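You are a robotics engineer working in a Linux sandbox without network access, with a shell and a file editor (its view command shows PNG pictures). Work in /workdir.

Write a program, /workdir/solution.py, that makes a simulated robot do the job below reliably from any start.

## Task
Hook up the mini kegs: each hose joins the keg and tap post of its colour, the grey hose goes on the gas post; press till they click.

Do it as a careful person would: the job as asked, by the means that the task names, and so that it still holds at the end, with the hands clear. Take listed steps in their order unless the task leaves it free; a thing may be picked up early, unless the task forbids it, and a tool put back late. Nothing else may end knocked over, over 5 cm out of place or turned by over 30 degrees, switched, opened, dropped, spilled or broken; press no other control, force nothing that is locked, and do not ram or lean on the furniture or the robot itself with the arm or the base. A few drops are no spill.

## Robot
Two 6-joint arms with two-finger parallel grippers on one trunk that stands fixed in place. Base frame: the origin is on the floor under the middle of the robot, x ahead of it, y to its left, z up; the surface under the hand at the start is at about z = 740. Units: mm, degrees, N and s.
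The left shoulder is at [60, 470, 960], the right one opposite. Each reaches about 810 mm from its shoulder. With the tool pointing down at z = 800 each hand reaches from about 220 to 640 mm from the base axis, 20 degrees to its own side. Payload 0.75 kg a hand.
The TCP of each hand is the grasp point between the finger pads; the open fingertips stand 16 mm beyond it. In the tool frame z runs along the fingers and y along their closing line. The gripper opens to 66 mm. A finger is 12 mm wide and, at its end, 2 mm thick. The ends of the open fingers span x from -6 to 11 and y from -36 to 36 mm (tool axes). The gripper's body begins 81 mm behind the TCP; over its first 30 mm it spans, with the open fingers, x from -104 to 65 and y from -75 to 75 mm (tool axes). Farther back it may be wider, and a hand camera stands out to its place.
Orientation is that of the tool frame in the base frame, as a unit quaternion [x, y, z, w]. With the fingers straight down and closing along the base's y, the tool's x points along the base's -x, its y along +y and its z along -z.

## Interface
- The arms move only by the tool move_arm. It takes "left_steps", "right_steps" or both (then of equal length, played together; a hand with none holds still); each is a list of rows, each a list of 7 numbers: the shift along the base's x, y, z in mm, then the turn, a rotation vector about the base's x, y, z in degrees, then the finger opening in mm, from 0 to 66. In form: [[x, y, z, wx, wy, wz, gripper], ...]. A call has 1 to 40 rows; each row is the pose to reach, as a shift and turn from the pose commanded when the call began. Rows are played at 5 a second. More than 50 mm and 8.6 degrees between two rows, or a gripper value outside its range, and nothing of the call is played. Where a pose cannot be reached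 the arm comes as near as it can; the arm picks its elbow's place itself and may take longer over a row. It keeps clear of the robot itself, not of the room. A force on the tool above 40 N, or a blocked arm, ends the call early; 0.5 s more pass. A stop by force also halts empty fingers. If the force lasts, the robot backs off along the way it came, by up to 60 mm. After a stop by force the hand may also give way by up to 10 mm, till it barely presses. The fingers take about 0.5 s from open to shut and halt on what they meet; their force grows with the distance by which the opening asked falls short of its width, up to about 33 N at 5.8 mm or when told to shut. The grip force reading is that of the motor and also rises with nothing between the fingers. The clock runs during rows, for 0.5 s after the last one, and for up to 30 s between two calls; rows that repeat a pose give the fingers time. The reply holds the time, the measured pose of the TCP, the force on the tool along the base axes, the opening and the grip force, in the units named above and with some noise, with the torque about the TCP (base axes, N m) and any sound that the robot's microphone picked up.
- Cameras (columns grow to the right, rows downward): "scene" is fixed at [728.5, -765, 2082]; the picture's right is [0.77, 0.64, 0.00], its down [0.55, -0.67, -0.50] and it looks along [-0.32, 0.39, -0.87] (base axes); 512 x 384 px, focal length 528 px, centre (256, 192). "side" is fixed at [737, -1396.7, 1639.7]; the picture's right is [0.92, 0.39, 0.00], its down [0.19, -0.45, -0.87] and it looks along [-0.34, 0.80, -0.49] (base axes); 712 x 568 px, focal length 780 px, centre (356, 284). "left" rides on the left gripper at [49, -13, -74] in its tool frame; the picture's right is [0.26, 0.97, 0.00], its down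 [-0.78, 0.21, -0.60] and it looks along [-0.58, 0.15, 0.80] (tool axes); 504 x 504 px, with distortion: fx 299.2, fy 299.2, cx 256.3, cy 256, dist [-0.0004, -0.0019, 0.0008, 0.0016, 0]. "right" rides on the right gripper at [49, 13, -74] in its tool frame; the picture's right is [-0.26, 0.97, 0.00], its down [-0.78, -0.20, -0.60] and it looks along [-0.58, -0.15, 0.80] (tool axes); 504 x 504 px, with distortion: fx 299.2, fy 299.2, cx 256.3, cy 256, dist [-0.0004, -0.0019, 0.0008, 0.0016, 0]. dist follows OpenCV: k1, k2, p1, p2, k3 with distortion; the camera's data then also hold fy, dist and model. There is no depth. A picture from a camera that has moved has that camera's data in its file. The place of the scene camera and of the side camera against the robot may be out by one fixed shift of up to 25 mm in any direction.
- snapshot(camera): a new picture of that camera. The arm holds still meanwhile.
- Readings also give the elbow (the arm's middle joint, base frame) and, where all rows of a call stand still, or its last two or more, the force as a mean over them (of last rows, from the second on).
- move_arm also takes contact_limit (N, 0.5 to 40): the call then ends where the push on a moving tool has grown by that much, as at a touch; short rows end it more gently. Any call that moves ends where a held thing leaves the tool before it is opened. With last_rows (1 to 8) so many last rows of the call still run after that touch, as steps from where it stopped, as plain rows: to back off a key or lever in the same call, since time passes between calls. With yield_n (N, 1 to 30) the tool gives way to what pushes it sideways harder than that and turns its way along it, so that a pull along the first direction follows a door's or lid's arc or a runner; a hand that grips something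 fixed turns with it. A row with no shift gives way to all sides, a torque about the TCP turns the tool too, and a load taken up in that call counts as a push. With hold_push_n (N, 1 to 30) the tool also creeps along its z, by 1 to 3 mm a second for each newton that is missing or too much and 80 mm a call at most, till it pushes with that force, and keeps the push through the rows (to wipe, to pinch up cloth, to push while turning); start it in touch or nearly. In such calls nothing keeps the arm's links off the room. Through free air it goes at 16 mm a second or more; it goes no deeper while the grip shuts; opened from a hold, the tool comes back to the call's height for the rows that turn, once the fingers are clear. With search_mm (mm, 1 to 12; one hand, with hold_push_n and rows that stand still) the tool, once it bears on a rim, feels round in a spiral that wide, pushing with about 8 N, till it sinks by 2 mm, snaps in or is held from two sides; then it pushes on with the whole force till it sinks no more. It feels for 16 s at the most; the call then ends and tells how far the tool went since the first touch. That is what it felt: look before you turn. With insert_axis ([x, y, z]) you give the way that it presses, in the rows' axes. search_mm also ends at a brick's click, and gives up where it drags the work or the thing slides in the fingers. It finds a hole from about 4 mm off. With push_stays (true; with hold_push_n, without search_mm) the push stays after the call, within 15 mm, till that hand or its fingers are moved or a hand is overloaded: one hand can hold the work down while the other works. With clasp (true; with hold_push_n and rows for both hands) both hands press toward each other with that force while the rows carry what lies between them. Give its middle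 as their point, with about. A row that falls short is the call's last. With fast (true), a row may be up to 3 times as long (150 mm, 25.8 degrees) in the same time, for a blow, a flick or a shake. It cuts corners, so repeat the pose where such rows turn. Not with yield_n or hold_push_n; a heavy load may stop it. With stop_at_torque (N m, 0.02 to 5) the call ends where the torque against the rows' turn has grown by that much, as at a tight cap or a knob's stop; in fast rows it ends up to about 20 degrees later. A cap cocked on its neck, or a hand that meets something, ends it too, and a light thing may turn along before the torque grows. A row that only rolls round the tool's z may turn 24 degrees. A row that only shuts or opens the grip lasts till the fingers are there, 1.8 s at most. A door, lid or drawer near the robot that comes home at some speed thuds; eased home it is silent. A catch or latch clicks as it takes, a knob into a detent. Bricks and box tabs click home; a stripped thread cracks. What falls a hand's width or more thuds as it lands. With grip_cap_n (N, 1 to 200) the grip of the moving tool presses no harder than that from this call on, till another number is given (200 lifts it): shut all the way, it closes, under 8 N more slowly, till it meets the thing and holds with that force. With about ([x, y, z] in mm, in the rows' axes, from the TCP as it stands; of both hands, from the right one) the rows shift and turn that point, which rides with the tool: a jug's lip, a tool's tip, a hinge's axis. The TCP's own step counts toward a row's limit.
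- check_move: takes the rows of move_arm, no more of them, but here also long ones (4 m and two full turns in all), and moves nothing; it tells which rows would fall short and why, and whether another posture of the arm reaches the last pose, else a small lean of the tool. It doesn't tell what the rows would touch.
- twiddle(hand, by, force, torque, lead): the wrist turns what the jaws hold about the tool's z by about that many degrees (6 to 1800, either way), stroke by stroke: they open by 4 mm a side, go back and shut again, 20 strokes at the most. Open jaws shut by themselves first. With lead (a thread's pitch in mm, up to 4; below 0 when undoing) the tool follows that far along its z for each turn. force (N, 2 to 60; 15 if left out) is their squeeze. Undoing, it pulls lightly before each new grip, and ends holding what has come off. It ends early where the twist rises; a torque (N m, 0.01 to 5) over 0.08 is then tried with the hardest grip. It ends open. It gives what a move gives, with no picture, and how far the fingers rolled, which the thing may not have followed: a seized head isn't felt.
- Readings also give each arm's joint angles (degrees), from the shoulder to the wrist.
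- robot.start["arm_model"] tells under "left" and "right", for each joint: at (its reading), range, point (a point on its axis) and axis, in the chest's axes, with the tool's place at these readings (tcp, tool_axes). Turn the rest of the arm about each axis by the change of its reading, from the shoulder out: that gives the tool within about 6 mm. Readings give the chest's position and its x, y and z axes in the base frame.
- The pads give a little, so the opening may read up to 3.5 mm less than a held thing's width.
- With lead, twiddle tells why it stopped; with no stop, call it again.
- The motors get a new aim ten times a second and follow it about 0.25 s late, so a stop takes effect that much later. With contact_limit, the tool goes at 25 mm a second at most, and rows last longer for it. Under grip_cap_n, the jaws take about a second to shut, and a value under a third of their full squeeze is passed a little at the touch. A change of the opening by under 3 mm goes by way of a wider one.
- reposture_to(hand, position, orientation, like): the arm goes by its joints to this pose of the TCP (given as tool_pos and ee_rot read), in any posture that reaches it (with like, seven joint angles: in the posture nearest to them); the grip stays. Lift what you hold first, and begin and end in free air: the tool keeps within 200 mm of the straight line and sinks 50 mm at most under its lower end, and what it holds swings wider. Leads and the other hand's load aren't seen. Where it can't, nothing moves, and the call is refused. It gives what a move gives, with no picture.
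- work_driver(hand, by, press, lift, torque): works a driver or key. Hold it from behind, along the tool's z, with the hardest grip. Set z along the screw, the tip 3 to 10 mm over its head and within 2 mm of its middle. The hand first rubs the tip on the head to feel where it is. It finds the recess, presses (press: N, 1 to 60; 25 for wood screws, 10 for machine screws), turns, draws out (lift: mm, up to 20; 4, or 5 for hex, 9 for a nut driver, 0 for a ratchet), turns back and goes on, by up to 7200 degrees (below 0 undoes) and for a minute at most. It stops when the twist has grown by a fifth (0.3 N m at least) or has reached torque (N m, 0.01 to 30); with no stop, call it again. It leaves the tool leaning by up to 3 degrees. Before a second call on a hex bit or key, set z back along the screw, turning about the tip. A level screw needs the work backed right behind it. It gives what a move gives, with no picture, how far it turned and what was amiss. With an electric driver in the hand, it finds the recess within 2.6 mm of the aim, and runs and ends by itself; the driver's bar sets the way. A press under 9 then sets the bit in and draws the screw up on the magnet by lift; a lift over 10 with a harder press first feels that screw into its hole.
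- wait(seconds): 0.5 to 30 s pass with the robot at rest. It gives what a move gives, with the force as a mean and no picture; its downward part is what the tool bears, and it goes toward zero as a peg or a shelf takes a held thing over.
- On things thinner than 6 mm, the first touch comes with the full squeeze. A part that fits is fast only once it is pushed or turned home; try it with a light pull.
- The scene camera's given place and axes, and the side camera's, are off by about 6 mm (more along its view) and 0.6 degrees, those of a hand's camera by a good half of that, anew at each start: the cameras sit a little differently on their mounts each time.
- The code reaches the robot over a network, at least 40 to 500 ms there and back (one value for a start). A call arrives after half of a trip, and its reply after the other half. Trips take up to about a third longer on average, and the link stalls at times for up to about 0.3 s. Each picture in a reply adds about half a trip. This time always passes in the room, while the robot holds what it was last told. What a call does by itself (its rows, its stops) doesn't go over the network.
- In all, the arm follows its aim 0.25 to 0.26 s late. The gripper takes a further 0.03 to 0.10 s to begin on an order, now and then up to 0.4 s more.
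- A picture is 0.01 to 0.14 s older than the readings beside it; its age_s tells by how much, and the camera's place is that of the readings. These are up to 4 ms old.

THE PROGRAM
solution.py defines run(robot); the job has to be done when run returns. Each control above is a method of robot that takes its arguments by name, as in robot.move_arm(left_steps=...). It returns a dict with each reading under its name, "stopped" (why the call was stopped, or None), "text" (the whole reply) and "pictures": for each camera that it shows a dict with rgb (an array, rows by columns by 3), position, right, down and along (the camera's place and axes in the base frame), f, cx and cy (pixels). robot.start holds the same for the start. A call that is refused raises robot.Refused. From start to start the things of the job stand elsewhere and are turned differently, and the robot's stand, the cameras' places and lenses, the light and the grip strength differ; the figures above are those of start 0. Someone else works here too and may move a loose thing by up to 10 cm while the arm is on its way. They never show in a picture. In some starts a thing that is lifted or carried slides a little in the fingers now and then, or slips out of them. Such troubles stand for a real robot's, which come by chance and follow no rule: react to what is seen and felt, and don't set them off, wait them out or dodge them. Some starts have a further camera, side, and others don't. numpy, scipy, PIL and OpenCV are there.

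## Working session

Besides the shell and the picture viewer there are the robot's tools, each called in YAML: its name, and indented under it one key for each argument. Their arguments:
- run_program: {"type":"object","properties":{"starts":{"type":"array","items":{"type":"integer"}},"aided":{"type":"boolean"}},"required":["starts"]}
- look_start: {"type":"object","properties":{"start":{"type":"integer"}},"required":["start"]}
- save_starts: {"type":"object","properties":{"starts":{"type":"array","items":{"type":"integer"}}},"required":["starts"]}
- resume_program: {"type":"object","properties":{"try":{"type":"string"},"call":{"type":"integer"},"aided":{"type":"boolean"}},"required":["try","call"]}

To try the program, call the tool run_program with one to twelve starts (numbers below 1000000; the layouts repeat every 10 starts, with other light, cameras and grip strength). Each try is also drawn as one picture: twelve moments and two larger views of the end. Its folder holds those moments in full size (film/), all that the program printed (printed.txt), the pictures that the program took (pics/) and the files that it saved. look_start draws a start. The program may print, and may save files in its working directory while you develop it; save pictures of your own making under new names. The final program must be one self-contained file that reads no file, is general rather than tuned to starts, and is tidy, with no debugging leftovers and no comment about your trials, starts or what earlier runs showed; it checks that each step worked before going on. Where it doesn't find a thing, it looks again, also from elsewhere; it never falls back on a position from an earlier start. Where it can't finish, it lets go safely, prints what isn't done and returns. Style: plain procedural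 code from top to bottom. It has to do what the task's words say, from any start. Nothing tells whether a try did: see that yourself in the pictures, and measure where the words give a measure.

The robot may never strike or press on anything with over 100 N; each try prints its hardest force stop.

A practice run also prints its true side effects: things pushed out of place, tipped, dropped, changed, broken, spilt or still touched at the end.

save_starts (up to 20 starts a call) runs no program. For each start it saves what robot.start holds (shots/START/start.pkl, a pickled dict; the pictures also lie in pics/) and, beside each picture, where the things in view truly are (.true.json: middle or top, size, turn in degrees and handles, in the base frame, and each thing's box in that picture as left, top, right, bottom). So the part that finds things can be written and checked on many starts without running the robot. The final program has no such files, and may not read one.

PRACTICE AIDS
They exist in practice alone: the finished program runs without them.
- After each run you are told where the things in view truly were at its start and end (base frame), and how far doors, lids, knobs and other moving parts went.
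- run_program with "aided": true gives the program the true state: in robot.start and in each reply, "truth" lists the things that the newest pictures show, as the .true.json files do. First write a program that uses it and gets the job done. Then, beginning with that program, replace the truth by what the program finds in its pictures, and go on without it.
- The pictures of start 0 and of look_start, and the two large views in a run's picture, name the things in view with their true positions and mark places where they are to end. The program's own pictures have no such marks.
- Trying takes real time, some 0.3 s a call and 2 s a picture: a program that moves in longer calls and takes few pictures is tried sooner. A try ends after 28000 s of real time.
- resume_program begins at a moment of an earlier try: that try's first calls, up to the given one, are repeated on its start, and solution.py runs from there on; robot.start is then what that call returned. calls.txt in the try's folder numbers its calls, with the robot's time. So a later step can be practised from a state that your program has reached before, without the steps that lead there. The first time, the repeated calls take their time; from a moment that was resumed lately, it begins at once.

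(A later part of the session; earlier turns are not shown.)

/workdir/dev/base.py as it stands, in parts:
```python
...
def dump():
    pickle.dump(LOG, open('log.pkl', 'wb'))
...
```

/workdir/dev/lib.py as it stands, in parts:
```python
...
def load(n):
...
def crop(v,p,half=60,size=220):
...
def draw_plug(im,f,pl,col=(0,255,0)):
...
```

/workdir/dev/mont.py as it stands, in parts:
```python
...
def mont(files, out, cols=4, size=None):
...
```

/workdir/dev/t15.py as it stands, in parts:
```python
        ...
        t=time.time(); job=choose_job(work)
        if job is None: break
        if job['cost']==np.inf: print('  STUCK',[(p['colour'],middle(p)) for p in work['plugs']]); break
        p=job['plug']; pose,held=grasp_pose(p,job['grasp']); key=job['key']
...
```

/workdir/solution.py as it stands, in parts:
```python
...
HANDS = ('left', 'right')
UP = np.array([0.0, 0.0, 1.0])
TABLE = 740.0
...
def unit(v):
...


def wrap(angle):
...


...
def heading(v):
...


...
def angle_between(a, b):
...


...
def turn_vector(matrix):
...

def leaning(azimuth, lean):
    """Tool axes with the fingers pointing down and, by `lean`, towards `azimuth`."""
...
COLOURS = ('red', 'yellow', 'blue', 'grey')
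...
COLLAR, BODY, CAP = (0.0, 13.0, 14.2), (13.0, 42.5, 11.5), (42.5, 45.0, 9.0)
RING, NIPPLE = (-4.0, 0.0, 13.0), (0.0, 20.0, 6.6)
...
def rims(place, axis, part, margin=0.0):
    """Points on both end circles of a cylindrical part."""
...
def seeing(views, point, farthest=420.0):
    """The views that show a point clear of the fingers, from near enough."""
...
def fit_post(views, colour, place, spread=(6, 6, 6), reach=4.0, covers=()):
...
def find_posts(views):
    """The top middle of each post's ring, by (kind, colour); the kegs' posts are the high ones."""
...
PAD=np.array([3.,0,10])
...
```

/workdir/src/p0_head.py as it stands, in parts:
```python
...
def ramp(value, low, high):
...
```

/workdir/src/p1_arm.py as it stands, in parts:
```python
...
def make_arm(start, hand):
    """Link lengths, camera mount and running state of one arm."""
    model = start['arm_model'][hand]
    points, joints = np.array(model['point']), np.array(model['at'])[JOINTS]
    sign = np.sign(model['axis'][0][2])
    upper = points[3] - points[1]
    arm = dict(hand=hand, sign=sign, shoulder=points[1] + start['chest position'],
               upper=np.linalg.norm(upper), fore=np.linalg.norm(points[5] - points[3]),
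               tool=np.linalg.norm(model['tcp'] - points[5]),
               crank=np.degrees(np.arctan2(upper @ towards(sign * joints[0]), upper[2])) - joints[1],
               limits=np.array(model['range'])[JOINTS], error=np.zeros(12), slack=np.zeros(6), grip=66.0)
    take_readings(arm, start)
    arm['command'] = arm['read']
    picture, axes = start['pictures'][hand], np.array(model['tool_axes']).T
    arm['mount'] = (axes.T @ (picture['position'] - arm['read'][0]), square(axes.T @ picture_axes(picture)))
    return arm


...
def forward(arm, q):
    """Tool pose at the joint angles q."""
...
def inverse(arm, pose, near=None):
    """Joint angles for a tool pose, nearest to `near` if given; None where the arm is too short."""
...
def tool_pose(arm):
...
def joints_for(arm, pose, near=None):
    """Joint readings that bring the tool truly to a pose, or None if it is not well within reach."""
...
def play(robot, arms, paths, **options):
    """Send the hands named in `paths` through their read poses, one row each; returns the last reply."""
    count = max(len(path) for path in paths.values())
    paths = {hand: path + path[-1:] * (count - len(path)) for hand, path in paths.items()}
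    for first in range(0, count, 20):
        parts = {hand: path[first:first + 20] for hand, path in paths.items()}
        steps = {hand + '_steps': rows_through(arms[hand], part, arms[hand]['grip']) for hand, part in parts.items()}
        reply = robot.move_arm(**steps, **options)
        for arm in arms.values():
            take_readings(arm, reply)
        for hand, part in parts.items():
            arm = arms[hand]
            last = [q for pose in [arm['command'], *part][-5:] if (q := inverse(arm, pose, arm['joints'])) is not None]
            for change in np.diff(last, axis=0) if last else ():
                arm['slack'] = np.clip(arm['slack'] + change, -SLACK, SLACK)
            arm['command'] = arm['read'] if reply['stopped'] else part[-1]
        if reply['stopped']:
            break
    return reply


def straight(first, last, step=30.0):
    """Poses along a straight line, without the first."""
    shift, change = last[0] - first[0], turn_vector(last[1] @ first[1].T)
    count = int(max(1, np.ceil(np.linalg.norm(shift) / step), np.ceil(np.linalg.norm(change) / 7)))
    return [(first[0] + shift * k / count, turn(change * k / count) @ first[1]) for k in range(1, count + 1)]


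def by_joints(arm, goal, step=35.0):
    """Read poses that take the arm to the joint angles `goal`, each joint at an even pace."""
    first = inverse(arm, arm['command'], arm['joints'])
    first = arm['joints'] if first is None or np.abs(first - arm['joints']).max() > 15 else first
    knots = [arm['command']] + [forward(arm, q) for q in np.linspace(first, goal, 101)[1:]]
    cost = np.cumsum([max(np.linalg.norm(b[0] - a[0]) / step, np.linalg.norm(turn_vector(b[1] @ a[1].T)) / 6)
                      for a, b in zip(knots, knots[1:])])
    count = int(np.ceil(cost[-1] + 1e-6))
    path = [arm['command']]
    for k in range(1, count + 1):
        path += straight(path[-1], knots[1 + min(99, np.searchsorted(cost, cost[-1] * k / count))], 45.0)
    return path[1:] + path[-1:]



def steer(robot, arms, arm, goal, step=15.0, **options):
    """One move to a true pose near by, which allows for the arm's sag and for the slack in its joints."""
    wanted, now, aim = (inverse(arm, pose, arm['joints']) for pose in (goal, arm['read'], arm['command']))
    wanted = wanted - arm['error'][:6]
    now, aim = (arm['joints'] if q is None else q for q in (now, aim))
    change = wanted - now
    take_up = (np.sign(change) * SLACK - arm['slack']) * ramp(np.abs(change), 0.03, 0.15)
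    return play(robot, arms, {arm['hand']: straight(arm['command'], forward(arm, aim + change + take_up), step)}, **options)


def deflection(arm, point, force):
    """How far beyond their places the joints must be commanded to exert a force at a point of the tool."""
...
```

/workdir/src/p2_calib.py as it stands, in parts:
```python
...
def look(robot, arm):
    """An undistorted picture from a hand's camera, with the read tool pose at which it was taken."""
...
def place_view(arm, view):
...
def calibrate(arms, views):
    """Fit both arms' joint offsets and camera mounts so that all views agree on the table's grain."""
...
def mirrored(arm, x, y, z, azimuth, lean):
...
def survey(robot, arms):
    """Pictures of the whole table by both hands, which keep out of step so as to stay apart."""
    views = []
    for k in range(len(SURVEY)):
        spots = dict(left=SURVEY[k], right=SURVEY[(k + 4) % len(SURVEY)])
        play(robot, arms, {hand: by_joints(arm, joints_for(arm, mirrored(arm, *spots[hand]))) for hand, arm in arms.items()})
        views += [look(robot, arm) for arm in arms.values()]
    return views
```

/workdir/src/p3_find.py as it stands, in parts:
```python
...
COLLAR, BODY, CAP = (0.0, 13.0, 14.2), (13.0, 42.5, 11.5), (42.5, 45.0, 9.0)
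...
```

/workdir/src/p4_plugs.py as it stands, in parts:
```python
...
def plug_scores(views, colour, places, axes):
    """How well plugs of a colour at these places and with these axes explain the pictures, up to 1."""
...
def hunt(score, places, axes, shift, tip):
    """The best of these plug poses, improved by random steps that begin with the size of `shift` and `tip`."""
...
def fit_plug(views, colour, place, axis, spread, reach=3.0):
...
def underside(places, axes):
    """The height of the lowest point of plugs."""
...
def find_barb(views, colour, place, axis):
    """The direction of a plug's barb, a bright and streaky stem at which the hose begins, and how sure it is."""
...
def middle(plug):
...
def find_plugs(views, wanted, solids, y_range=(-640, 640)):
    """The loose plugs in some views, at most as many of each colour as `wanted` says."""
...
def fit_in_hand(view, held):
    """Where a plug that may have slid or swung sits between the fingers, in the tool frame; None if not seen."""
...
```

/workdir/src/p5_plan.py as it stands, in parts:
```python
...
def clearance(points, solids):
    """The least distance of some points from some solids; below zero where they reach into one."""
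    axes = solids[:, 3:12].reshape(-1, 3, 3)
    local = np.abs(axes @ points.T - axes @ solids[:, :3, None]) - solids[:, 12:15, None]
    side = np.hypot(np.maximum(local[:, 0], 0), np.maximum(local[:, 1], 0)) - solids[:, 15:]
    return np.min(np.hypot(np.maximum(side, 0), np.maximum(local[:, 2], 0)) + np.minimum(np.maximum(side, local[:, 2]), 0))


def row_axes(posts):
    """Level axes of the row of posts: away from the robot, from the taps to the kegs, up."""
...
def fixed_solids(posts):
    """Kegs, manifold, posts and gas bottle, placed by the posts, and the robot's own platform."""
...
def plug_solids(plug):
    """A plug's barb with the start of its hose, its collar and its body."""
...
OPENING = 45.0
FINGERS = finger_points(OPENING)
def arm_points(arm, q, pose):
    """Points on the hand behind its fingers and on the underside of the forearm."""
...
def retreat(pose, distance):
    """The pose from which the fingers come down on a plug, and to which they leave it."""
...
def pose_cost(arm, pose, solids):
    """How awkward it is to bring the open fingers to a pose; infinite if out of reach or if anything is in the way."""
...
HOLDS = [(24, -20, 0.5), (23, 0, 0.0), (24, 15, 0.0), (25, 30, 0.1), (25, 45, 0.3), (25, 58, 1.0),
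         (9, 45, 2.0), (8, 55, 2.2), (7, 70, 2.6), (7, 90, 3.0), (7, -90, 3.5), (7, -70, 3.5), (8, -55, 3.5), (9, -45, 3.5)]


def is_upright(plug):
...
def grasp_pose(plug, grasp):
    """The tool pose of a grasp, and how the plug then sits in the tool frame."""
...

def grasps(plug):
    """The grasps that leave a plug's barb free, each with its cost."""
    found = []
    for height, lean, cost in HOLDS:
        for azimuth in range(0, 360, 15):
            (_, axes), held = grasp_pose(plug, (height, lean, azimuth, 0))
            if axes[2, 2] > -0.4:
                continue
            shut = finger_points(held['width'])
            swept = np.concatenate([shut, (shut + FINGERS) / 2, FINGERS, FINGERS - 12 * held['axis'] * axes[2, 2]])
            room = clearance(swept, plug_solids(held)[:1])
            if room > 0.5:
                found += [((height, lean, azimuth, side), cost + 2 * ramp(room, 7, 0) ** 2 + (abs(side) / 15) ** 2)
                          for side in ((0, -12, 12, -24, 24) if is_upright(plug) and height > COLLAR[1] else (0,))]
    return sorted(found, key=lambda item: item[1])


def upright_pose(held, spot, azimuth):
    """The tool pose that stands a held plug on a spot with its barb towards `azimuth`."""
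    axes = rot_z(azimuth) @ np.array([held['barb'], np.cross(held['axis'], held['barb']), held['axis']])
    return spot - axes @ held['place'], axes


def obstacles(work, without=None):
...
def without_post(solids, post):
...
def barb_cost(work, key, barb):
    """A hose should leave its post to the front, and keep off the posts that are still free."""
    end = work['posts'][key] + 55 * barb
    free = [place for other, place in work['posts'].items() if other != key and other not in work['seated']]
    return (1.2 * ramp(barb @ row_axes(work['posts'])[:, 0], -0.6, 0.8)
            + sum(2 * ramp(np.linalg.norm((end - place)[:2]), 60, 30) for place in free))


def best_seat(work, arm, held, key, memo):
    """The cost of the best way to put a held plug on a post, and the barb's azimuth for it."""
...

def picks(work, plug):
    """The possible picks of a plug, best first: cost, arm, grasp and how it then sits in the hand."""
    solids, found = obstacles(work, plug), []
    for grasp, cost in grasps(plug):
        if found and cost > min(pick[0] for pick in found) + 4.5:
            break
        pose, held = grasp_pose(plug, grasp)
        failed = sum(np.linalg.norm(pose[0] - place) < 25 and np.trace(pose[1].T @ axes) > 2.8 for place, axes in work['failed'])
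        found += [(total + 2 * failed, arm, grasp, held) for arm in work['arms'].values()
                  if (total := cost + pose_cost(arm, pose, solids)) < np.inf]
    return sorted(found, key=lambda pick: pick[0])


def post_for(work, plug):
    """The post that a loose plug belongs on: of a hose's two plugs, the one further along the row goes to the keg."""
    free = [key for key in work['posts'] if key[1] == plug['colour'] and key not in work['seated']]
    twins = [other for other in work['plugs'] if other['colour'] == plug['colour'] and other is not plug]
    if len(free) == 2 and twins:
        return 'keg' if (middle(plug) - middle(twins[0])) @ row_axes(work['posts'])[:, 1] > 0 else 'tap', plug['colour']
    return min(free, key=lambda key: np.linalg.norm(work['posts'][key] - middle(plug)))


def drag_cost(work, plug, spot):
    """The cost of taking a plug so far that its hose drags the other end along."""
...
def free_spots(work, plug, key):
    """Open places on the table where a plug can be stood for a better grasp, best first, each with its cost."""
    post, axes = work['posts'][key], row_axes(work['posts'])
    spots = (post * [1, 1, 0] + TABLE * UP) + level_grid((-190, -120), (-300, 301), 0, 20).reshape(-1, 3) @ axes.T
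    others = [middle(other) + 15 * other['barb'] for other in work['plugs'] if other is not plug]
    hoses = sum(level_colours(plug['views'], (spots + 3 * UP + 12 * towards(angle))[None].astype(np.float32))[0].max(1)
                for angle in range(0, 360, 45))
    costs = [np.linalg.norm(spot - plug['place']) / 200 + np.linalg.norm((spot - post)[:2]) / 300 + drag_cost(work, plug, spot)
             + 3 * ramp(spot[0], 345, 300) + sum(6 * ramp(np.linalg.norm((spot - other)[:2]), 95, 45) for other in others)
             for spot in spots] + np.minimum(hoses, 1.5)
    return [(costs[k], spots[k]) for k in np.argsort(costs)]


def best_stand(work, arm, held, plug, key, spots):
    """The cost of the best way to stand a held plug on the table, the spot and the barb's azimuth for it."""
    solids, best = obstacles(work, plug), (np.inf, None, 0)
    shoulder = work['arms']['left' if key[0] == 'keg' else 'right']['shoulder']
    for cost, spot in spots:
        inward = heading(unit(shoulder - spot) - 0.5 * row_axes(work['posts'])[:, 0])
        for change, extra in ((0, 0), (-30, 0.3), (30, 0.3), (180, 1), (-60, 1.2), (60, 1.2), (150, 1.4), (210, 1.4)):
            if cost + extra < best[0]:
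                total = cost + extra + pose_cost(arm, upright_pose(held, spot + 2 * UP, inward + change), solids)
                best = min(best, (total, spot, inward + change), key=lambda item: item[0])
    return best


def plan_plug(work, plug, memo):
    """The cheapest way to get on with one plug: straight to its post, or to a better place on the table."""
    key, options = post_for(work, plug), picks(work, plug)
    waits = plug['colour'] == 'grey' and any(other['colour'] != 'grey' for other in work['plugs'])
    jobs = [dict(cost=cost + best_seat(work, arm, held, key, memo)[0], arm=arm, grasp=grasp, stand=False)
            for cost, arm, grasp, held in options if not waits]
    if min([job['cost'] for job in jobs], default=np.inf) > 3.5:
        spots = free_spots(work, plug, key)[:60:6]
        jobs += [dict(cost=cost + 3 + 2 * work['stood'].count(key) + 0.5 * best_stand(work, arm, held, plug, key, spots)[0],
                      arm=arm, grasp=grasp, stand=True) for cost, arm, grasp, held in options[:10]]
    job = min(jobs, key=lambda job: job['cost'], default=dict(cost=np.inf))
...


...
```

```bash
cd /workdir; python - <<'E'
s=open('src/p5_plan.py').read()
a=s.index('def grasps(plug):'); b=s.index('def upright_pose(')
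s=s[:a]+'''def grasp_cost(work, pose, held):
    """A grasp should leave the barb free, and differ from those that have failed."""
    if pose[1][2, 2] > -0.4:
        return np.inf
    shut = FINGERS - np.sign(FINGERS) * [0, (OPENING - held['width']) / 2, 0]
    coming = FINGERS + 12 * (retreat(pose, 1)[0] - pose[0]) @ pose[1]
    room = clearance(np.concatenate([shut, (shut + FINGERS) / 2, FINGERS, coming]), plug_solids(held)[:1])
    failures = sum(np.linalg.norm(pose[0] - place) < 25 and np.trace(pose[1].T @ axes) > 2.8 for place, axes in work['failed'])
    return 2 * ramp(room, 8, 0) ** 2 + 1.5 * failures if room > 0.5 else np.inf


'''+s[b:]
a=s.index('def picks(work, plug):'); b=s.index('def post_for(')
s=s[:a]+s[b:]
a=s.index('def plan_plug(')
s=s[:a]+'''def plan_plug(work, plug, key, limit, may_seat):
    """The cheapest job under `limit` that takes a plug to its post, or to a better place on the table; else None."""
    solids, memo, picks, best = obstacles(work, plug), {}, [], None
    sides = [(0, 0.0), (-12, 0.7), (12, 0.7), (-24, 2.2), (24, 2.2)]
    holds = sorted((cost + extra, height, lean, side) for height, lean, cost in HOLDS for side, extra in sides
                   if side == 0 or is_upright(plug) and height > COLLAR[1])
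    for base, height, lean, side in holds:
        for azimuth in range(0, 360, 15) if base < limit else ():
            grasp = (height, lean, azimuth, side)
            pose, held = grasp_pose(plug, grasp)
            own = base + grasp_cost(work, pose, held)
            for arm in work['arms'].values():
                cost = own + pose_cost(arm, pose, solids) if own < limit else np.inf
                if cost < limit:
                    picks.append(dict(cost=cost, arm=arm, grasp=grasp, held=held, plug=plug, key=key))
                    cost += best_seat(work, arm, held, key, memo)[0] if may_seat else 6 + STAND_COST
                if cost < limit:
                    best, limit = dict(picks[-1], cost=cost, stand=False), cost
    best = best if may_seat else None
    extra = STAND_COST + 2 * work['stood'].count(key)
    picks = [pick for pick in sorted(picks, key=lambda pick: pick['cost']) if pick['cost'] + extra < limit]
    spots = free_spots(work, plug, key) if picks else []
    for pick in picks[:12]:
        if pick['cost'] + extra < limit:
            cost = pick['cost'] + extra + 0.5 * best_stand(work, pick['arm'], pick['held'], plug, key, spots)[0]
            if cost < limit:
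                best, limit = dict(pick, cost=cost, stand=True), cost
    return best


def choose_job(work):
    """What to do next: hoses go from the back to the front, each is finished before the next, and the gas comes last."""
    queue, best, limit = [], None, 60.0
    for plug in work['plugs']:
        key = post_for(work, plug)
        waits = plug['colour'] == 'grey' and any(other['colour'] != 'grey' for other in work['plugs'])
        crowds = any(gap(plug, other) < 75 for other in work['plugs'] if other is not plug)
        begun = any(colour == plug['colour'] for _, colour in work['seated'])
        depth = (work['posts'][key] - middle(plug)) @ row_axes(work['posts'])[:, 0]
        if crowds or not waits:
            queue.append((depth / 80 + drag_cost(work, plug, work['posts'][key]) + 2 * (not begun) + 3 * waits, plug, key, waits))
    for rank, plug, key, waits in sorted(queue, key=lambda entry: entry[0]):
        job = plan_plug(work, plug, key, limit - rank, not waits)
        if job:
            best, limit = job, rank + job['cost']
    return best
'''
s=s.replace("    return [(costs[k], spots[k]) for k in np.argsort(costs)]","    return [(costs[k], spots[k]) for k in np.argsort(costs)[[0, 2, 5, 9, 14, 20, 30, 45]]]")
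s=s.replace("(9, -45, 3.5)]\n","(9, -45, 3.5)]\nSTAND_COST = 3.0\n")
s=s.replace("""    axes = solids[:, 3:12].reshape(-1, 3, 3)
    local = np.abs(axes @ points.T - axes @ solids[:, :3, None]) - solids[:, 12:15, None]
""","""    axes = solids[:, 3:12].reshape(-1, 3, 3)
    local = np.abs(axes @ points.T - axes @ solids[:, :3, None]) - solids[:, 12:15, None]
""")
s=s.replace("np.hypot(np.maximum(local[:, 0], 0), np.maximum(local[:, 1], 0))","np.sqrt(np.maximum(local[:, 0], 0) ** 2 + np.maximum(local[:, 1], 0) ** 2)")
s=s.replace("    return np.min(np.hypot(np.maximum(side, 0), np.maximum(local[:, 2], 0)) + np.minimum(np.maximum(side, local[:, 2]), 0))","    outside = np.sqrt(np.maximum(side, 0) ** 2 + np.maximum(local[:, 2], 0) ** 2)\n    return np.min(outside + np.minimum(np.maximum(side, local[:, 2]), 0))")
open('src/p5_plan.py','w').write(s)
s=open('dev/t15.py').read().replace("[:60:6]","").replace("if job is None: break\n        if job['cost']==np.inf:","if not work['plugs']: break\n        if job is None:")
open('dev/t15.py','w').write(s)
E
python dev/t15.py 0 5 6 7 8 9
```

```text
start 0 3.4 7 [5.5 4. ] merit 0.28
  1.4s tap red           right (23, 0, 0, 0)      cost 0.1 seat 0.1 barb 68->135 drag 0.0
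  2.1s keg yellow        left  (24, 15, 195, 0)   cost 0.6 seat 0.1 barb -115->135 drag 0.3
  1.4s tap yellow        right (24, 15, 195, 0)   cost 0.4 seat 0.0 barb -58->150 drag 0.0
  1.7s keg red           left  (25, 30, 165, -12) cost 3.0 seat 1.1 barb 146->150 drag 0.0
  1.3s tap blue          right (25, 30, 45, -12)  cost 3.3 seat 0.3 barb 69->-135 drag 0.0
  0.2s keg blue          left  (25, 30, 15, 0)    cost 0.4 seat 0.1 barb 28->-135 drag 0.0
  0.1s tap grey          right (23, 0, 165, 0)    cost 0.0 seat 0.0 barb -37->165 drag 0.0
start 5 2.8 7 [5.2 3.9] merit 0.45
  0.2s tap red           right (24, 15, 195, 0)   cost 0.3 seat 0.0 barb -135->150 drag 0.0
  2.2s tap blue          right (24, 15, 345, 0)   cost 0.3 seat 0.1 barb 87->135 drag 1.9
  1.9s keg blue          left  (25, 30, 195, 12)  cost 1.7 seat 0.0 barb 10->135 drag 0.0
  0.6s keg red           left  (25, 45, 345, 0)   cost 2.0 seat 1.2 barb -4->-45 drag 0.0
  0.4s tap yellow        right (23, 0, 180, 0)    cost 0.1 seat 0.0 barb 160->135 drag 1.4
  0.3s keg yellow        left  (25, 30, 165, 0)   cost 0.8 seat 0.0 barb -65->135 drag 0.0
  0.1s tap grey          right (23, 0, 345, 0)    cost 0.2 seat 0.1 barb 8->120 drag 0.0
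start 6 2.8 7 [8.7 5.3] merit 0.33
  0.2s tap blue          right (24, 15, 180, 0)   cost 0.3 seat 0.0 barb 77->-180 drag 0.0
  0.3s keg blue          left  (25, 45, 195, 0)   cost 1.3 seat 0.2 barb 123->-180 drag 0.0
  0.3s tap red           right (24, 15, 180, 0)   cost 0.7 seat 0.7 barb -132->-135 drag 0.0
  0.5s keg red           left  (25, 30, 15, 0)    cost 1.3 seat 0.7 barb 29->-90 drag 0.0
  0.5s tap yellow        right (24, 15, 180, 0)   cost 0.0 seat 0.0 barb 172->135 drag 1.5
  0.3s keg yellow        left  (24, -20, 195, 0)  cost 0.9 seat 0.4 barb 136->-105 drag 0.0
  0.1s tap grey          right (23, 0, 180, 0)    cost 0.0 seat 0.0 barb 179->165 drag 0.0
start 7 2.7 7 [9.5 1.7] merit 0.39
  0.3s keg blue          left  (24, 15, 180, 0)   cost 0.5 seat 0.0 barb -16->135 drag 0.0
  0.3s tap blue          right (25, 30, 330, 0)   cost 0.7 seat 0.2 barb -7->150 drag 0.0
  0.1s tap red           right (23, 0, 180, 0)    cost 0.2 seat 0.2 barb -150->135 drag 0.0
  0.4s keg red           left  (25, 45, 180, 0)   cost 1.3 seat 0.1 barb -108->135 drag 0.0
  0.1s keg yellow        left  (25, 30, 180, 0)   cost 0.5 seat 0.0 barb -99->135 drag 0.0
  0.2s tap yellow        right (25, 30, 195, 0)   cost 0.6 seat 0.0 barb 132->150 drag 0.0
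  0.1s tap grey          right (23, 0, 180, 0)    cost 0.0 seat 0.0 barb 160->150 drag 0.0
start 8 2.2 7 [9.8 1.5] merit 0.38
  0.2s tap blue          right (23, 0, 345, 0)    cost 0.2 seat 0.1 barb 0->150 drag 0.0
  1.0s keg blue          left  (24, 15, 180, -24) cost 2.6 seat 0.0 barb -101->135 drag 0.0
  0.7s tap red           right (24, 15, 180, 0)   cost 0.0 seat 0.0 barb -105->165 drag 0.0
  0.4s keg red           left  (25, 45, 180, 0)   cost 0.9 seat 0.0 barb -86->135 drag 0.0
  0.3s keg yellow        left  (25, 30, 180, 0)   cost 0.5 seat 0.0 barb 81->135 drag 0.0
  0.1s tap yellow        right (23, 0, 345, 0)    cost 0.2 seat 0.1 barb 47->135 drag 0.0
  0.2s tap grey          right (23, 0, 180, 0)    cost 0.2 seat 0.0 barb -48->150 drag 0.0
start 9 2.9 7 [5.7 2. ] merit 0.23
  0.1s tap blue          right (24, 15, 180, 0)   cost 0.2 seat 0.0 barb 115->165 drag 0.0
  0.4s keg blue          left  (25, 30, 345, 0)   cost 1.2 seat 0.6 barb 62->-90 drag 0.0
  0.1s keg yellow        left  (24, 15, 180, 0)   cost 0.2 seat 0.0 barb -124->135 drag 0.3
  0.1s tap yellow        right (23, 0, 180, 0)    cost 0.0 seat 0.0 barb 144->135 drag 0.0
  0.3s keg red           left  (25, 30, 165, 0)   cost 0.8 seat 0.0 barb -33->150 drag 0.0
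  0.1s tap red           right (24, 15, 180, 0)   cost 0.3 seat 0.2 barb -169->-135 drag 0.0
  0.1s tap grey          right (24, 15, 180, 0)   cost 0.0 seat 0.0 barb 156->135 drag 0.0
```

```bash
cd /workdir; python - <<'E'
s=open('src/p1_arm.py').read()
s=s.replace("error=np.zeros(12), slack=np.zeros(6), grip=66.0)","error=np.zeros(12), slack=np.zeros(6), grip=66.0, clicked=False)")
s=s.replace("""            arm['command'] = arm['read'] if reply['stopped'] else part[-1]
""","""            arm['command'] = arm['read'] if reply['stopped'] else part[-1]
            arm['clicked'] |= any(sound in str(reply.get('heard')) for sound in ('snap', 'click'))
""")
a=s.index('def by_joints('); b=s.index('def steer(')
s=s[:a]+'''def by_joints(arm, goals, step=35.0):
    """Read poses that take the arm through the joint angles in `goals`, each joint at an even pace."""
    first = inverse(arm, arm['command'], arm['joints'])
    first = arm['joints'] if first is None or np.abs(first - arm['joints']).max() > 15 else first
    path = [arm['command']]
    for begin, goal in zip([first, *goals], goals):
        knots = path[-1:] + [forward(arm, q) for q in np.linspace(begin, goal, 61)[1:]]
        cost = np.cumsum([max(np.linalg.norm(b[0] - a[0]) / step, np.linalg.norm(turn_vector(b[1] @ a[1].T)) / 6.5)
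                          for a, b in zip(knots, knots[1:])])
        count = int(np.ceil(cost[-1] + 1e-6))
        for k in range(1, count + 1):
            path += straight(path[-1], knots[1 + min(59, np.searchsorted(cost, cost[-1] * k / count))], 45.0)
        path += path[-1:]
    return path[1:]


'''+s[b:]
s=s.replace("np.ceil(np.linalg.norm(change) / 7)","np.ceil(np.linalg.norm(change) / 8.2)")
s=s.replace("""    now, aim = (arm['joints'] if q is None else q for q in (now, aim))
""","""    now, aim = (arm['joints'] if q is None else q for q in (now, aim))
""").replace("""    wanted = wanted - arm['error'][:6]
""","""    if wanted is None:
        return None
    wanted = wanted - arm['error'][:6]
""")
open('src/p1_arm.py','w').write(s)
s=open('src/p2_calib.py').read()
s=s.replace("by_joints(arm, joints_for(arm, mirrored(arm, *spots[hand])))","by_joints(arm, [joints_for(arm, mirrored(arm, *spots[hand]))])")
open('src/p2_calib.py','w').write(s)
s=open('src/p5_plan.py').read()
s=s.replace("1.2 * ramp(barb @ row_axes(work['posts'])[:, 0], -0.6, 0.8)","1.2 * ramp(barb @ row_axes(work['posts'])[:, 0], -1, 0.8) ** 1.5")
a=s.index('def best_stand('); b=s.index('def plan_plug(')
s=s[:a]+'''def in_room(held, pose):
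    """A held plug in the base frame, for a given tool pose."""
    return dict(held, place=pose[0] + pose[1] @ held['place'], axis=pose[1] @ held['axis'], barb=pose[1] @ held['barb'])


def best_stand(work, arm, held, plug, key, spots):
    """The cost and the tool pose of the best way to put a held plug down: upright if it can be, else lying."""
    solids, best = obstacles(work, plug), (np.inf, None)
    shoulder = work['arms']['left' if key[0] == 'keg' else 'right']['shoulder']
    lean = np.degrees(np.arctan2(-held['axis'][0], -held['axis'][2]))
    for cost, spot in spots:
        inward = heading(unit(shoulder - spot) - 0.5 * row_axes(work['posts'])[:, 0])
        ways = [(extra, upright_pose(held, spot + 2 * UP, inward + change))
                for change, extra in ((0, 0), (-30, 0.3), (30, 0.3), (180, 1), (-60, 1.2), (60, 1.2), (150, 1.4), (210, 1.4))]
        for change in (0, -35, 35, -70, 70):
            axes = leaning(inward + change + 180 * (lean < 0), np.clip(lean - np.copysign(90, lean), -25, 35))
            lying = in_room(held, (np.zeros(3), axes))
            lowest = min(underside(lying['place'], lying['axis']), (FINGERS @ axes.T)[:, 2].min() - 3)
            ways.append((9 + abs(change) / 50, (spot + (2 - lowest) * UP, axes)))
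        for extra, pose in ways:
            if cost + extra < best[0]:
                best = min(best, (cost + extra + pose_cost(arm, pose, solids), pose), key=lambda way: way[0])
    return best


'''+s[b:]
open('src/p5_plan.py','w').write(s)
E
cat > src/p6_act.py <<'E'

# ---------------------------------------------------------------- moving about

PARK = (320, 440, 1020, 0, 0)
SAFE_HEIGHT = TABLE + 245


def leg_cost(arm, first, last, solids, held):
    """The cost of a move by the joints: its length, how near it comes to things, and how far it sweeps low over the hoses."""
    floor = TABLE + 110 if held else SAFE_HEIGHT - 15
    tips = FINGERS[::2] if held is None else np.concatenate([FINGERS[::2], rims(held['place'], held['axis'], COLLAR)[::6]])
    cost, before = np.abs(last - first).max() / 150, forward(arm, first + arm['error'][:6])[0]
    for q in np.linspace(first, last, 2 + int(np.abs(last - first).max() / 5))[1:]:
        pose = forward(arm, q + arm['error'][:6])
        points = np.concatenate([arm_points(arm, q, pose)[::2], pose[0] + tips @ pose[1].T])
        room = min(clearance(points, solids), points[:, 2].min() - TABLE)
        step, before = pose[0] - before, pose[0]
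        cost += (np.linalg.norm(step) + 10) / 300 * (1 + 60 * ramp(room, 28, -10) ** 2)
        cost += np.linalg.norm(step[:2]) / 40 * ramp(pose[0][2], floor, floor - 90)
    return cost


def lifted(arm, pose, near, height):
    """Joints for a pose raised to a height, and drawn in as far as the arm needs for that."""
    inward = unit((arm['shoulder'] - pose[0]) * [1, 1, 0])
    for back in range(0, 200, 30):
        q = joints_for(arm, (pose[0] + max(height - pose[0][2], 0) * UP + back * inward, pose[1]), near)
        if q is not None:
            return q
    return None


def travel(work, arm, goal, held=None, solids=None):
    """Take a hand to a true pose by the clearest of a few ways; tells whether it got there."""
    solids = obstacles(work) if solids is None else solids
    if np.linalg.norm(arm['command'][0] - arm['read'][0]) > 30:
        arm['command'] = arm['read']
    here, last = tool_pose(arm), joints_for(arm, goal)
    if last is None:
        return False
    front = (goal[0] - 80 * row_axes(work['posts'])[:, 0], goal[1])
    heights = (here[0][2] + 45, SAFE_HEIGHT + 25) if held else (SAFE_HEIGHT, SAFE_HEIGHT + 60)
    outs = [q for height in heights if (q := lifted(arm, here, arm['joints'], height)) is not None]
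    ins = [q for pose, height in ((front if held else goal, heights[0]), (goal, heights[1]))
           if (q := lifted(arm, pose, last, height)) is not None]
    outs = [(0.0, [])] + [(0.3 + leg_cost(arm, arm['joints'], q, solids, held), [q]) for q in outs]
    ins = [(0.0, [])] + [(0.3 + leg_cost(arm, q, last, solids, held), [q]) for q in ins]
    _, vias = min([(a + b + leg_cost(arm, (out or [arm['joints']])[0], (into or [last])[0], solids, held), out + into)
                   for a, out in outs for b, into in ins], key=lambda way: way[0])
    reply = play(work['robot'], work['arms'], {arm['hand']: by_joints(arm, vias + [last], 28.0 if held else 40.0)})
    return not reply['stopped'] and np.linalg.norm(tool_pose(arm)[0] - goal[0]) < 35


def make_room(work, arm=None):
    """Park every hand but the one that is to work."""
    for other in work['arms'].values():
        if other is not arm and np.linalg.norm(tool_pose(other)[0] - mirrored(other, *PARK)[0]) > 60:
            travel(work, other, mirrored(other, *PARK))


def settle(work, arm, goal, within, tries):
    """Steer till the tool is within a level and a vertical distance of a pose; returns how far it is off."""
    for _ in range(tries):
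        reply = steer(work['robot'], work['arms'], arm, goal)
        miss = goal[0] - tool_pose(arm)[0]
        if reply is None or reply['stopped']:
            return np.inf
        if np.linalg.norm(miss[:2]) < within[0] and abs(miss[2]) < within[1]:
            break
    return np.linalg.norm(miss)


def shift(work, arm, change, step=20.0):
    goal = (arm['command'][0] + change, arm['command'][1])
    return play(work['robot'], work['arms'], {arm['hand']: straight(arm['command'], goal, step)})


def set_grip(work, arm, opening):
    arm['grip'] = opening
    play(work['robot'], work['arms'], {arm['hand']: [arm['command']] * 3})


def let_go(work, arm):
    """Open the fingers and draw them clear."""
    set_grip(work, arm, OPENING)
    pose = tool_pose(arm)
    shift(work, arm, retreat(pose, 70)[0] - pose[0])


def holds(arm):
    return arm['grip'] == 0 and arm['opening'] > 17


# ---------------------------------------------------------------- keeping track of the plugs

def loose_counts(work):
    counts = {colour: sum(key[1] == colour and key not in work['seated'] for key in work['posts']) for colour in COLOURS}
    return {colour: count for colour, count in counts.items() if count}


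def take_stock(work, views, y_range=(-640, 640)):
    """Bring the list of loose plugs up to date; those that the views cannot show stay as they were."""
    counts = loose_counts(work)
    solids = np.concatenate([work['fixed'], *map(plug_solids, work['seated'].values())])
    found = [dict(plug, fresh=True) for plug in find_plugs(views, counts, solids, y_range)]
    kept = [plug for plug in work['plugs'] if all(gap(plug, other) > 25 for other in found)
            and (len(seeing(views, middle(plug))) < 2 or not y_range[0] + 30 < plug['place'][1] < y_range[1] - 30)]
    work['plugs'] = []
    for colour, count in counts.items():
        new, old = ([plug for plug in plugs if plug['colour'] == colour] for plugs in (found, kept))
        old.sort(key=lambda plug: -min([gap(plug, other) for other in new], default=0))
        sure = [plug for plug in new if plug['merit'] > 0.25]
        work['plugs'] += (sure + old + new[len(sure):])[:count]


def inspect(work, plug):
    """Look at the place of a plug from two sides, and from a third if it doesn't show."""
    spot, views = middle(plug), []
    arm = min(work['arms'].values(), key=lambda arm: np.linalg.norm(arm['shoulder'] - spot))
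    make_room(work, arm)
    arm['grip'] = 66.0
    side = np.sign(wrap(heading(-tool_pose(arm)[1][:, 0]) - heading(spot - arm['shoulder'])) + 1e-6)
    for change in (45 * side, -45 * side, 0):
        for lean in (10, 20, 30, 0, -10):
            axes = leaning(heading(spot - arm['shoulder']) + change, lean)
            sight = axes @ arm['mount'][1] @ [0, -0.42, 1]
            place = spot - axes @ arm['mount'][0]
            pose = (place + sight * (SAFE_HEIGHT - 10 - place[2]) / sight[2], axes)
            if pose_cost(arm, pose, obstacles(work)) < 3 and travel(work, arm, pose):
                views.append(look(work['robot'], arm))
                break
        if len(views) >= 2 or views and change == 0:
            work['plugs'] = [other for other in work['plugs'] if other is not plug]
            count = len(work['plugs'])
            take_stock(work, views, (spot[1] - 170, spot[1] + 170))
            if len(work['plugs']) > count:
                break
    work['plugs'] = [other for other in work['plugs'] if other is not plug]


def search(work):
    """Look over the whole table again."""
    make_room(work)
    for arm in work['arms'].values():
        arm['grip'] = 66.0
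    work['plugs'] = []
    take_stock(work, survey(work['robot'], work['arms']))


# ---------------------------------------------------------------- taking a plug and pressing it home

def take(work, job):
    """Pick up a plug; returns how it sits in the hand, or None if the hand has come away empty."""
    arm, plug, grasp = job['arm'], job['plug'], job['grasp']
    pose = grasp_pose(plug, grasp)[0]
    arm['grip'] = OPENING
    if not travel(work, arm, retreat(pose, 62)):
        return None
    view = look(work['robot'], arm)
    place, axis, quality = fit_plug([view], plug['colour'], plug['place'], plug['axis'], (9, 9, 1.5, 3, 3), 6.0)
    if quality < 0.5:
        return None
    barb = find_barb([view], plug['colour'], place, axis)[0]
    if angle_between(barb, plug['barb']) > 14:
        barb = unit(plug['barb'] - (plug['barb'] @ axis) * axis)
    plug = dict(plug, place=place, axis=axis, barb=barb)
    pose, held = grasp_pose(plug, grasp)
    if settle(work, arm, retreat(pose, 32), (2, 5), 3) < 8 and settle(work, arm, pose, (1.5, 1.2), 4) < 4:
        reached = tool_pose(arm)
        set_grip(work, arm, 0.0)
        if abs(arm['opening'] - held['width']) < 2.5:
            shift(work, arm, 65 * UP)
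            if holds(arm):
                slip = reached[1].T @ (pose[0] - reached[0]) * [1, 0, 1]
                return dict(held, place=held['place'] + slip)
    let_go(work, arm)
    return None


def put_down(work, arm, held, plug, key):
    """Set a held plug down on an open part of the table; returns where it is."""
    pose = best_stand(work, arm, held, plug, key, free_spots(work, plug, key))[1]
    if pose and travel(work, arm, (pose[0] + 60 * UP, pose[1]), held) and holds(arm):
        held = fit_in_hand(look(work['robot'], arm), held) or held
        pose = best_stand(work, arm, held, plug, key, [(0, in_room(held, pose)['place'] * [1, 1, 0] + TABLE * UP)])[1] or pose
        if travel(work, arm, (pose[0] + 40 * UP, pose[1]), held):
            settle(work, arm, (pose[0] + 12 * UP, pose[1]), (3, 4), 2)
            settle(work, arm, (pose[0] - 2 * UP, pose[1]), (3, 1.5), 2)
    left = in_room(held, tool_pose(arm))
    let_go(work, arm)
    return left


def press(work, arm, pose, post):
    """Press a plug that hovers over its post down till it clicks; tells whether it then stands a light pull."""
    def push(force):
        goal = forward(arm, base + deflection(arm, post + 10 * UP, np.array(force, float)))
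        return play(work['robot'], work['arms'], {arm['hand']: straight(arm['command'], goal, 9.0)})

    arm['clicked'] = False
    steer(work['robot'], work['arms'], arm, (pose[0] + 11 * UP, pose[1]), 5.0)
    height = tool_pose(arm)[0][2] - pose[0][2]
    base = inverse(arm, (arm['command'][0] - min(height, 16) * UP, arm['command'][1]), arm['joints'])
    if base is None:
        return False
    for force in [(0, 0, 0), (0, 0, -8), (0, 0, -15), (0, 0, -21), (0, 0, -26), (0, 0, -31),
                  (6, 0, -31), (-6, 0, -31), (0, 6, -33), (0, -6, -33)]:
        stopped = push(force)['stopped']
        height = tool_pose(arm)[0][2] - pose[0][2]
        if arm['clicked'] or stopped or not holds(arm) or height < -9 or (height > 16 and force[2] < -10):
            break
    push((0, 0, 0))
    height = tool_pose(arm)[0][2]
    push((0, 0, 12))
    fast = arm['clicked'] and tool_pose(arm)[0][2] - height < 4
    if fast:
        push((0, 0, 0))
    return fast


def connect(work, arm, held, key):
    """Carry a held plug to its post and press it home; returns the hold, and whether the plug is on."""
    post = work['posts'][key]
    for attempt in range(4):
        cost, azimuth = best_seat(work, arm, held, key, {})
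        if cost == np.inf or not holds(arm):
            break
        pose = upright_pose(held, post, azimuth)
        if not travel(work, arm, (pose[0] + 58 * UP - 10 * unit(pose[1][:, 0] * [1, 1, 0]), pose[1]), held) or not holds(arm):
            continue
        view = look(work['robot'], arm)
        held = fit_in_hand(view, held) or held
        carried = in_room(held, view['tool'])
        covers = [rims(carried['place'], carried['axis'], part, 1.5) for part in (COLLAR, BODY)]
        seen, quality = fit_post([view], key[1], post, (5, 5, 2), 5.0, covers)
        target = seen if quality > 0.5 else post
        swung = angle_between(carried['axis'], UP)
        pose = upright_pose(held, target, heading(carried['barb']))
        if swung > 15 or pose_cost(arm, pose, without_post(obstacles(work), post)) == np.inf:
            continue
        if settle(work, arm, (pose[0] + 28 * UP, pose[1]), (1.0, 4), 5) > 6 or not holds(arm):
            continue
        if press(work, arm, pose, target):
            return held, True
        settle(work, arm, (pose[0] + 40 * UP, pose[1]), (5, 12), 2)
    return held, False


def is_seated(views, key, post):
    """Whether the views show a plug of the right colour standing on a post."""
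    views = seeing(views, post + 30 * UP)
    return hunt(lambda places, axes: plug_scores(views, key[1], places, axes), np.tile(post, (6, 1)), np.tile(UP, (6, 1)), 2.5, 1.0)[2] > 0.2


def do_job(work, job):
    arm, plug, key = job['arm'], job['plug'], job['key']
    make_room(work, arm)
    held = take(work, job)
    for other in work['plugs']:
        other['fresh'] = False
    if held is None:
        work['failed'].append(grasp_pose(plug, job['grasp'])[0])
        return
    work['plugs'] = [other for other in work['plugs'] if other is not plug]
    held = fit_in_hand(look(work['robot'], arm), held) or held
    held, done = (held, False) if job['stand'] else connect(work, arm, held, key)
    left = in_room(held, tool_pose(arm))
    if done:
        let_go(work, arm)
        work['seated'][key] = dict(left, place=work['posts'][key], axis=UP)
        return
    if holds(arm):
        left = put_down(work, arm, held, plug, key)
        work['stood'].append(key)
    else:
        left = dict(left, place=left['place'] * [1, 1, 0] + TABLE * UP, axis=UP)
    work['plugs'].append(dict(plug, place=left['place'], axis=left['axis'], barb=left['barb'], fresh=False))


# ---------------------------------------------------------------- the job

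def get_ready(robot):
    """Calibrate the arms and find the posts and plugs; None if that fails even after a second look."""
    arms, views = {hand: make_arm(robot.start, hand) for hand in HANDS}, []
    for _ in range(2):
        views += survey(robot, arms)
        posts = find_posts(views) if calibrate(arms, views) else {}
        if len(posts) == 7:
            work = dict(robot=robot, arms=arms, posts=posts, fixed=fixed_solids(posts), plugs=[], seated={}, failed=[], stood=[])
            take_stock(work, views)
            return work
    return None


def run(robot):
    work = get_ready(robot)
    if work is None:
        print('Nothing is hooked up: the posts were not found.')
        return
    searched, jobs = True, 0
    while len(work['seated']) < len(work['posts']) and jobs < 24:
        complete = len(work['plugs']) + len(work['seated']) == len(work['posts'])
        job = choose_job(work) if complete or searched else None
        if job is None and searched:
            break
        if job is None:
            search(work)
            searched = True
        elif not job['plug']['fresh']:
            inspect(work, job['plug'])
        else:
            do_job(work, job)
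            searched, jobs = False, jobs + 1
    make_room(work)
    missing = [' '.join(key[::-1]) for key in work['posts'] if key not in work['seated']]
    print('Not hooked up: ' + ', '.join(missing) if missing else 'All plugs have clicked home.')
E
cat > dev/trace.py <<'E'


# ---- development trace
import time as _time, pickle as _pickle
np.set_printoptions(precision=1, suppress=True, linewidth=220)
_LOG = open('dbg.txt', 'w'); _S = dict(clock=0, pic=0, t0=_time.time(), views=[])
def _log(*a): print('%4.0f' % _S['clock'], *a, file=_LOG, flush=True)
def _pl(p): return '%s%s t%.0f b%.0f m%.2f' % (p['colour'][0:3], np.round(middle(p)).astype(int), angle_between(p['axis'], UP), heading(p['barb']), p.get('merit', 0))
def _hd(h): return None if h is None else 'pad%s lean%.0f roll%.1f q%.2f' % (np.array([np.cross(h['axis'], PAD - h['place'])[1], h['place'][1], (PAD - h['place']) @ h['axis']]), np.degrees(np.arctan2(-h['axis'][0], -h['axis'][2])), np.degrees(h['axis'][1]), h.get('quality', 0))
def _wrap(name, after):
    inner = globals()[name]
    def outer(*a, **k):
        t = _time.process_time(); r = inner(*a, **k); after(r, _time.process_time() - t, *a, **k); return r
    globals()[name] = outer
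def _play(r, t, robot, arms, paths, **k):
    _S['clock'] = r['clock']
    if r['stopped'] or r.get('heard'): _log('    !', list(paths), str(r['stopped'])[:110], r.get('heard'), *[(tool_pose(arms[h])[0], arms[h]['opening']) for h in paths])
    if _S.get('press'):
        a, p = _S['press']; _S['trace'].append('%s%.0f' % (tool_pose(a)[0] - p[0], a['force'][2]))
_wrap('play', _play)
def _look(r, t, robot, arm):
    _S['views'].append({k: v for k, v in r.items()}); r['n'] = _S['views'][-1]['n'] = _S['pic']; _S['pic'] += 1
    _S['views'][-1]['rgb'] = cv2.imencode('.jpg', r['rgb'], [1, 96])[1]
_wrap('look', _look)
def _ready(r, t, robot):
    _S['work'] = r
    if r:
        for v in _S['views']: place_view(r['arms'][v['hand']], v)
        _log('ready %.0fs' % t, {k[0][0] + k[1][0]: np.round(p).astype(int).tolist() for k, p in r['posts'].items()})
_wrap('get_ready', _ready)
_wrap('take_stock', lambda r, t, work, views, *a: _log(' stock %.1fs' % t, [v['n'] for v in views][-3:], '; '.join(_pl(p) for p in work['plugs'] if p['fresh']), '| old', sum(not p['fresh'] for p in work['plugs'])))
_wrap('choose_job', lambda r, t, work: _log('JOB %.1fs' % t, r and (r['key'], r['arm']['hand'], r['grasp'], 'STAND' * r['stand'], '%.1f' % r['cost'], _pl(r['plug']))) if r is None or r['plug']['fresh'] else None)
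_wrap('travel', lambda r, t, work, arm, goal, *a, **k: None if r else _log('  travel FAILED', goal[0], tool_pose(arm)[0]))
_wrap('settle', lambda r, t, work, arm, goal, within, tries: _log('  settle off', goal[0] - tool_pose(arm)[0], within) if r > np.hypot(*within) + .5 else None)
_wrap('fit_plug', lambda r, t, views, c, place, axis, spread, *a: _log('  refit #%d' % views[0]['n'], r[0] - place, 'q%.2f' % r[2]) if spread[0] == 9 else None)
_wrap('set_grip', lambda r, t, work, arm, o: _log('  grip %.1f' % arm['opening']) if o == 0 else None)
_wrap('take', lambda r, t, *a: _log('  take', _hd(r)))
_wrap('fit_in_hand', lambda r, t, view, held: _log('  hand #%d open%.1f' % (view['n'], view['opening']), _hd(r)))
_wrap('fit_post', lambda r, t, views, c, place, *a: _log('  post', r[0] - place, 'q%.2f' % r[1]) if a else None)
_wrap('put_down', lambda r, t, *a: _log('  put down', _pl(r)))
_wrap('search', lambda r, t, *a: _log('SEARCHED'))
_press = press
def press(work, arm, pose, *a):
    _S['press'], _S['trace'] = (arm, pose), []
    r = _press(work, arm, pose, *a); _S['press'] = None
    _log('  PRESS', r, ' '.join(_S['trace'][-5:] if r else _S['trace']), 'n%d' % len(_S['trace'])); return r
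_run = run
def run(robot):
    try: _run(robot)
    finally:
        w = _S.get('work') or {}
        _log('END real %.0fs pics %d seated %d' % (_time.time() - _S['t0'], _S['pic'], len(w.get('seated', []))))
        _pickle.dump((w.get('arms'), w.get('posts'), _S['views']), open('views.pkl', 'wb'))
E
cat > build.sh <<'E'
#!/bin/bash
cd /workdir; cat src/p*.py > solution.py; [ "$1" = dev ] && cat dev/trace.py >> solution.py; python -m pyflakes solution.py 2>/dev/null; python -m py_compile solution.py; wc -l solution.py
E
chmod +x build.sh
cat > dev/t16.py <<'E'
exec(open('/workdir/dev/lib.py').read())
res=pickle.load(open('/workdir/cache/found.pkl','rb')); posts=res[5][1]
V=pickle.load(open('runs/013_start5/views.pkl','rb')); ims=[]
for k,(key,lean,h) in enumerate([(('keg','red'),45,25),(('keg','yellow'),30,25),(('keg','blue'),15,23),(('tap','red'),20,23),(('tap','yellow'),0,22)]):
    v=V[3*k]; v.pop('maps',None); a=leaning(0,lean).T@UP
    held=dict(colour=key[1],axis=a,place=PAD-h*a,barb=leaning(0,lean).T@[1,0,0])
    t=time.time(); f=fit_in_hand(v,held); t=time.time()-t
    c=in_room(f,v['tool']); covers=[rims(c['place'],c['axis'],part,1.5) for part in (COLLAR,BODY)]
    p,q=fit_post([v],key[1],posts[key],(5,5,2),5.,covers)
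    print(key,'%.2fs'%t,f['place']-held['place'],'%.1f'%angle_between(f['axis'],a),'%.2f'%f['quality'],'post',p-posts[key],'%.2f'%q,'mouth-post',c['place']-p)
    im,fn=crop(v,c['place']+5*UP,50,330); draw_plug(im,fn,c); cv2.polylines(im,[cv2.convexHull(fn(rims(p,UP,RING)).astype(np.int32))],True,(255,255,0)); ims.append(im)
V=pickle.load(open('runs/010_start5/views.pkl','rb'))
for v in V:
    if not 17<v['opening']<32: continue
    v.pop('maps',None); a=leaning(0,0).T@UP
    fs=[fit_in_hand(v,dict(colour=c,axis=a,place=PAD-23*a,barb=np.array([1.,0,0]))) for c in COLOURS[:3]]
    fs=[f for f in fs if f]
    im,fn=crop(v,v['tool'][0]+v['tool'][1]@PAD,50,330)
    for f in fs: draw_plug(im,fn,in_room(f,v['tool'])); print(f['colour'],f['axis'],'%.2f'%f['quality'])
    ims.append(im)
mont(ims[:10],'v/a.png',5)
E
python dev/t16.py
```

```text
('keg', 'red') 0.09s [ 2.1  0.3 -0.6] 6.0 1.00 post [-0.8  0.1  0.9] 1.00 mouth-post [ 1.1  2.3 28.4]
('keg', 'yellow') 0.06s [-2.6  0.4  3.7] 1.3 0.53 post [-0.6  0.7  0.9] 0.92 mouth-post [ 5.2 -2.2 22.9]
('keg', 'blue') 0.06s [-0.9  0.2 -1. ] 2.2 0.83 post [-0.8  0.2  0.6] 1.00 mouth-post [ 1.5 -0.4 26.3]
('tap', 'red') 0.05s [0.3 0.1 1.3] 0.2 0.82 post [0.4 0.5 0.5] 0.74 mouth-post [ 1.6  0.6 26.5]
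('tap', 'yellow') 0.06s [ 6.4  0.1 -3.6] 6.3 0.68 post [0. 0. 0.] 0.00 mouth-post [-7.8 -0.2 28.6]
yellow [-0.5  0.  -0.8] 0.81
yellow [-1.   0.   0.1] 0.76
yellow [-1.   0.   0.3] 0.53
yellow [-1.   0.   0.2] 0.66
yellow [-1.   0.   0.2] 0.50
yellow [-1.   0.   0.3] 0.80
yellow [-1.   0.   0.2] 0.85
yellow [-0.9  0.   0.5] 0.77
red [-0.6  0.  -0.8] 0.58
yellow [-1.   0.   0.1] 0.67
```

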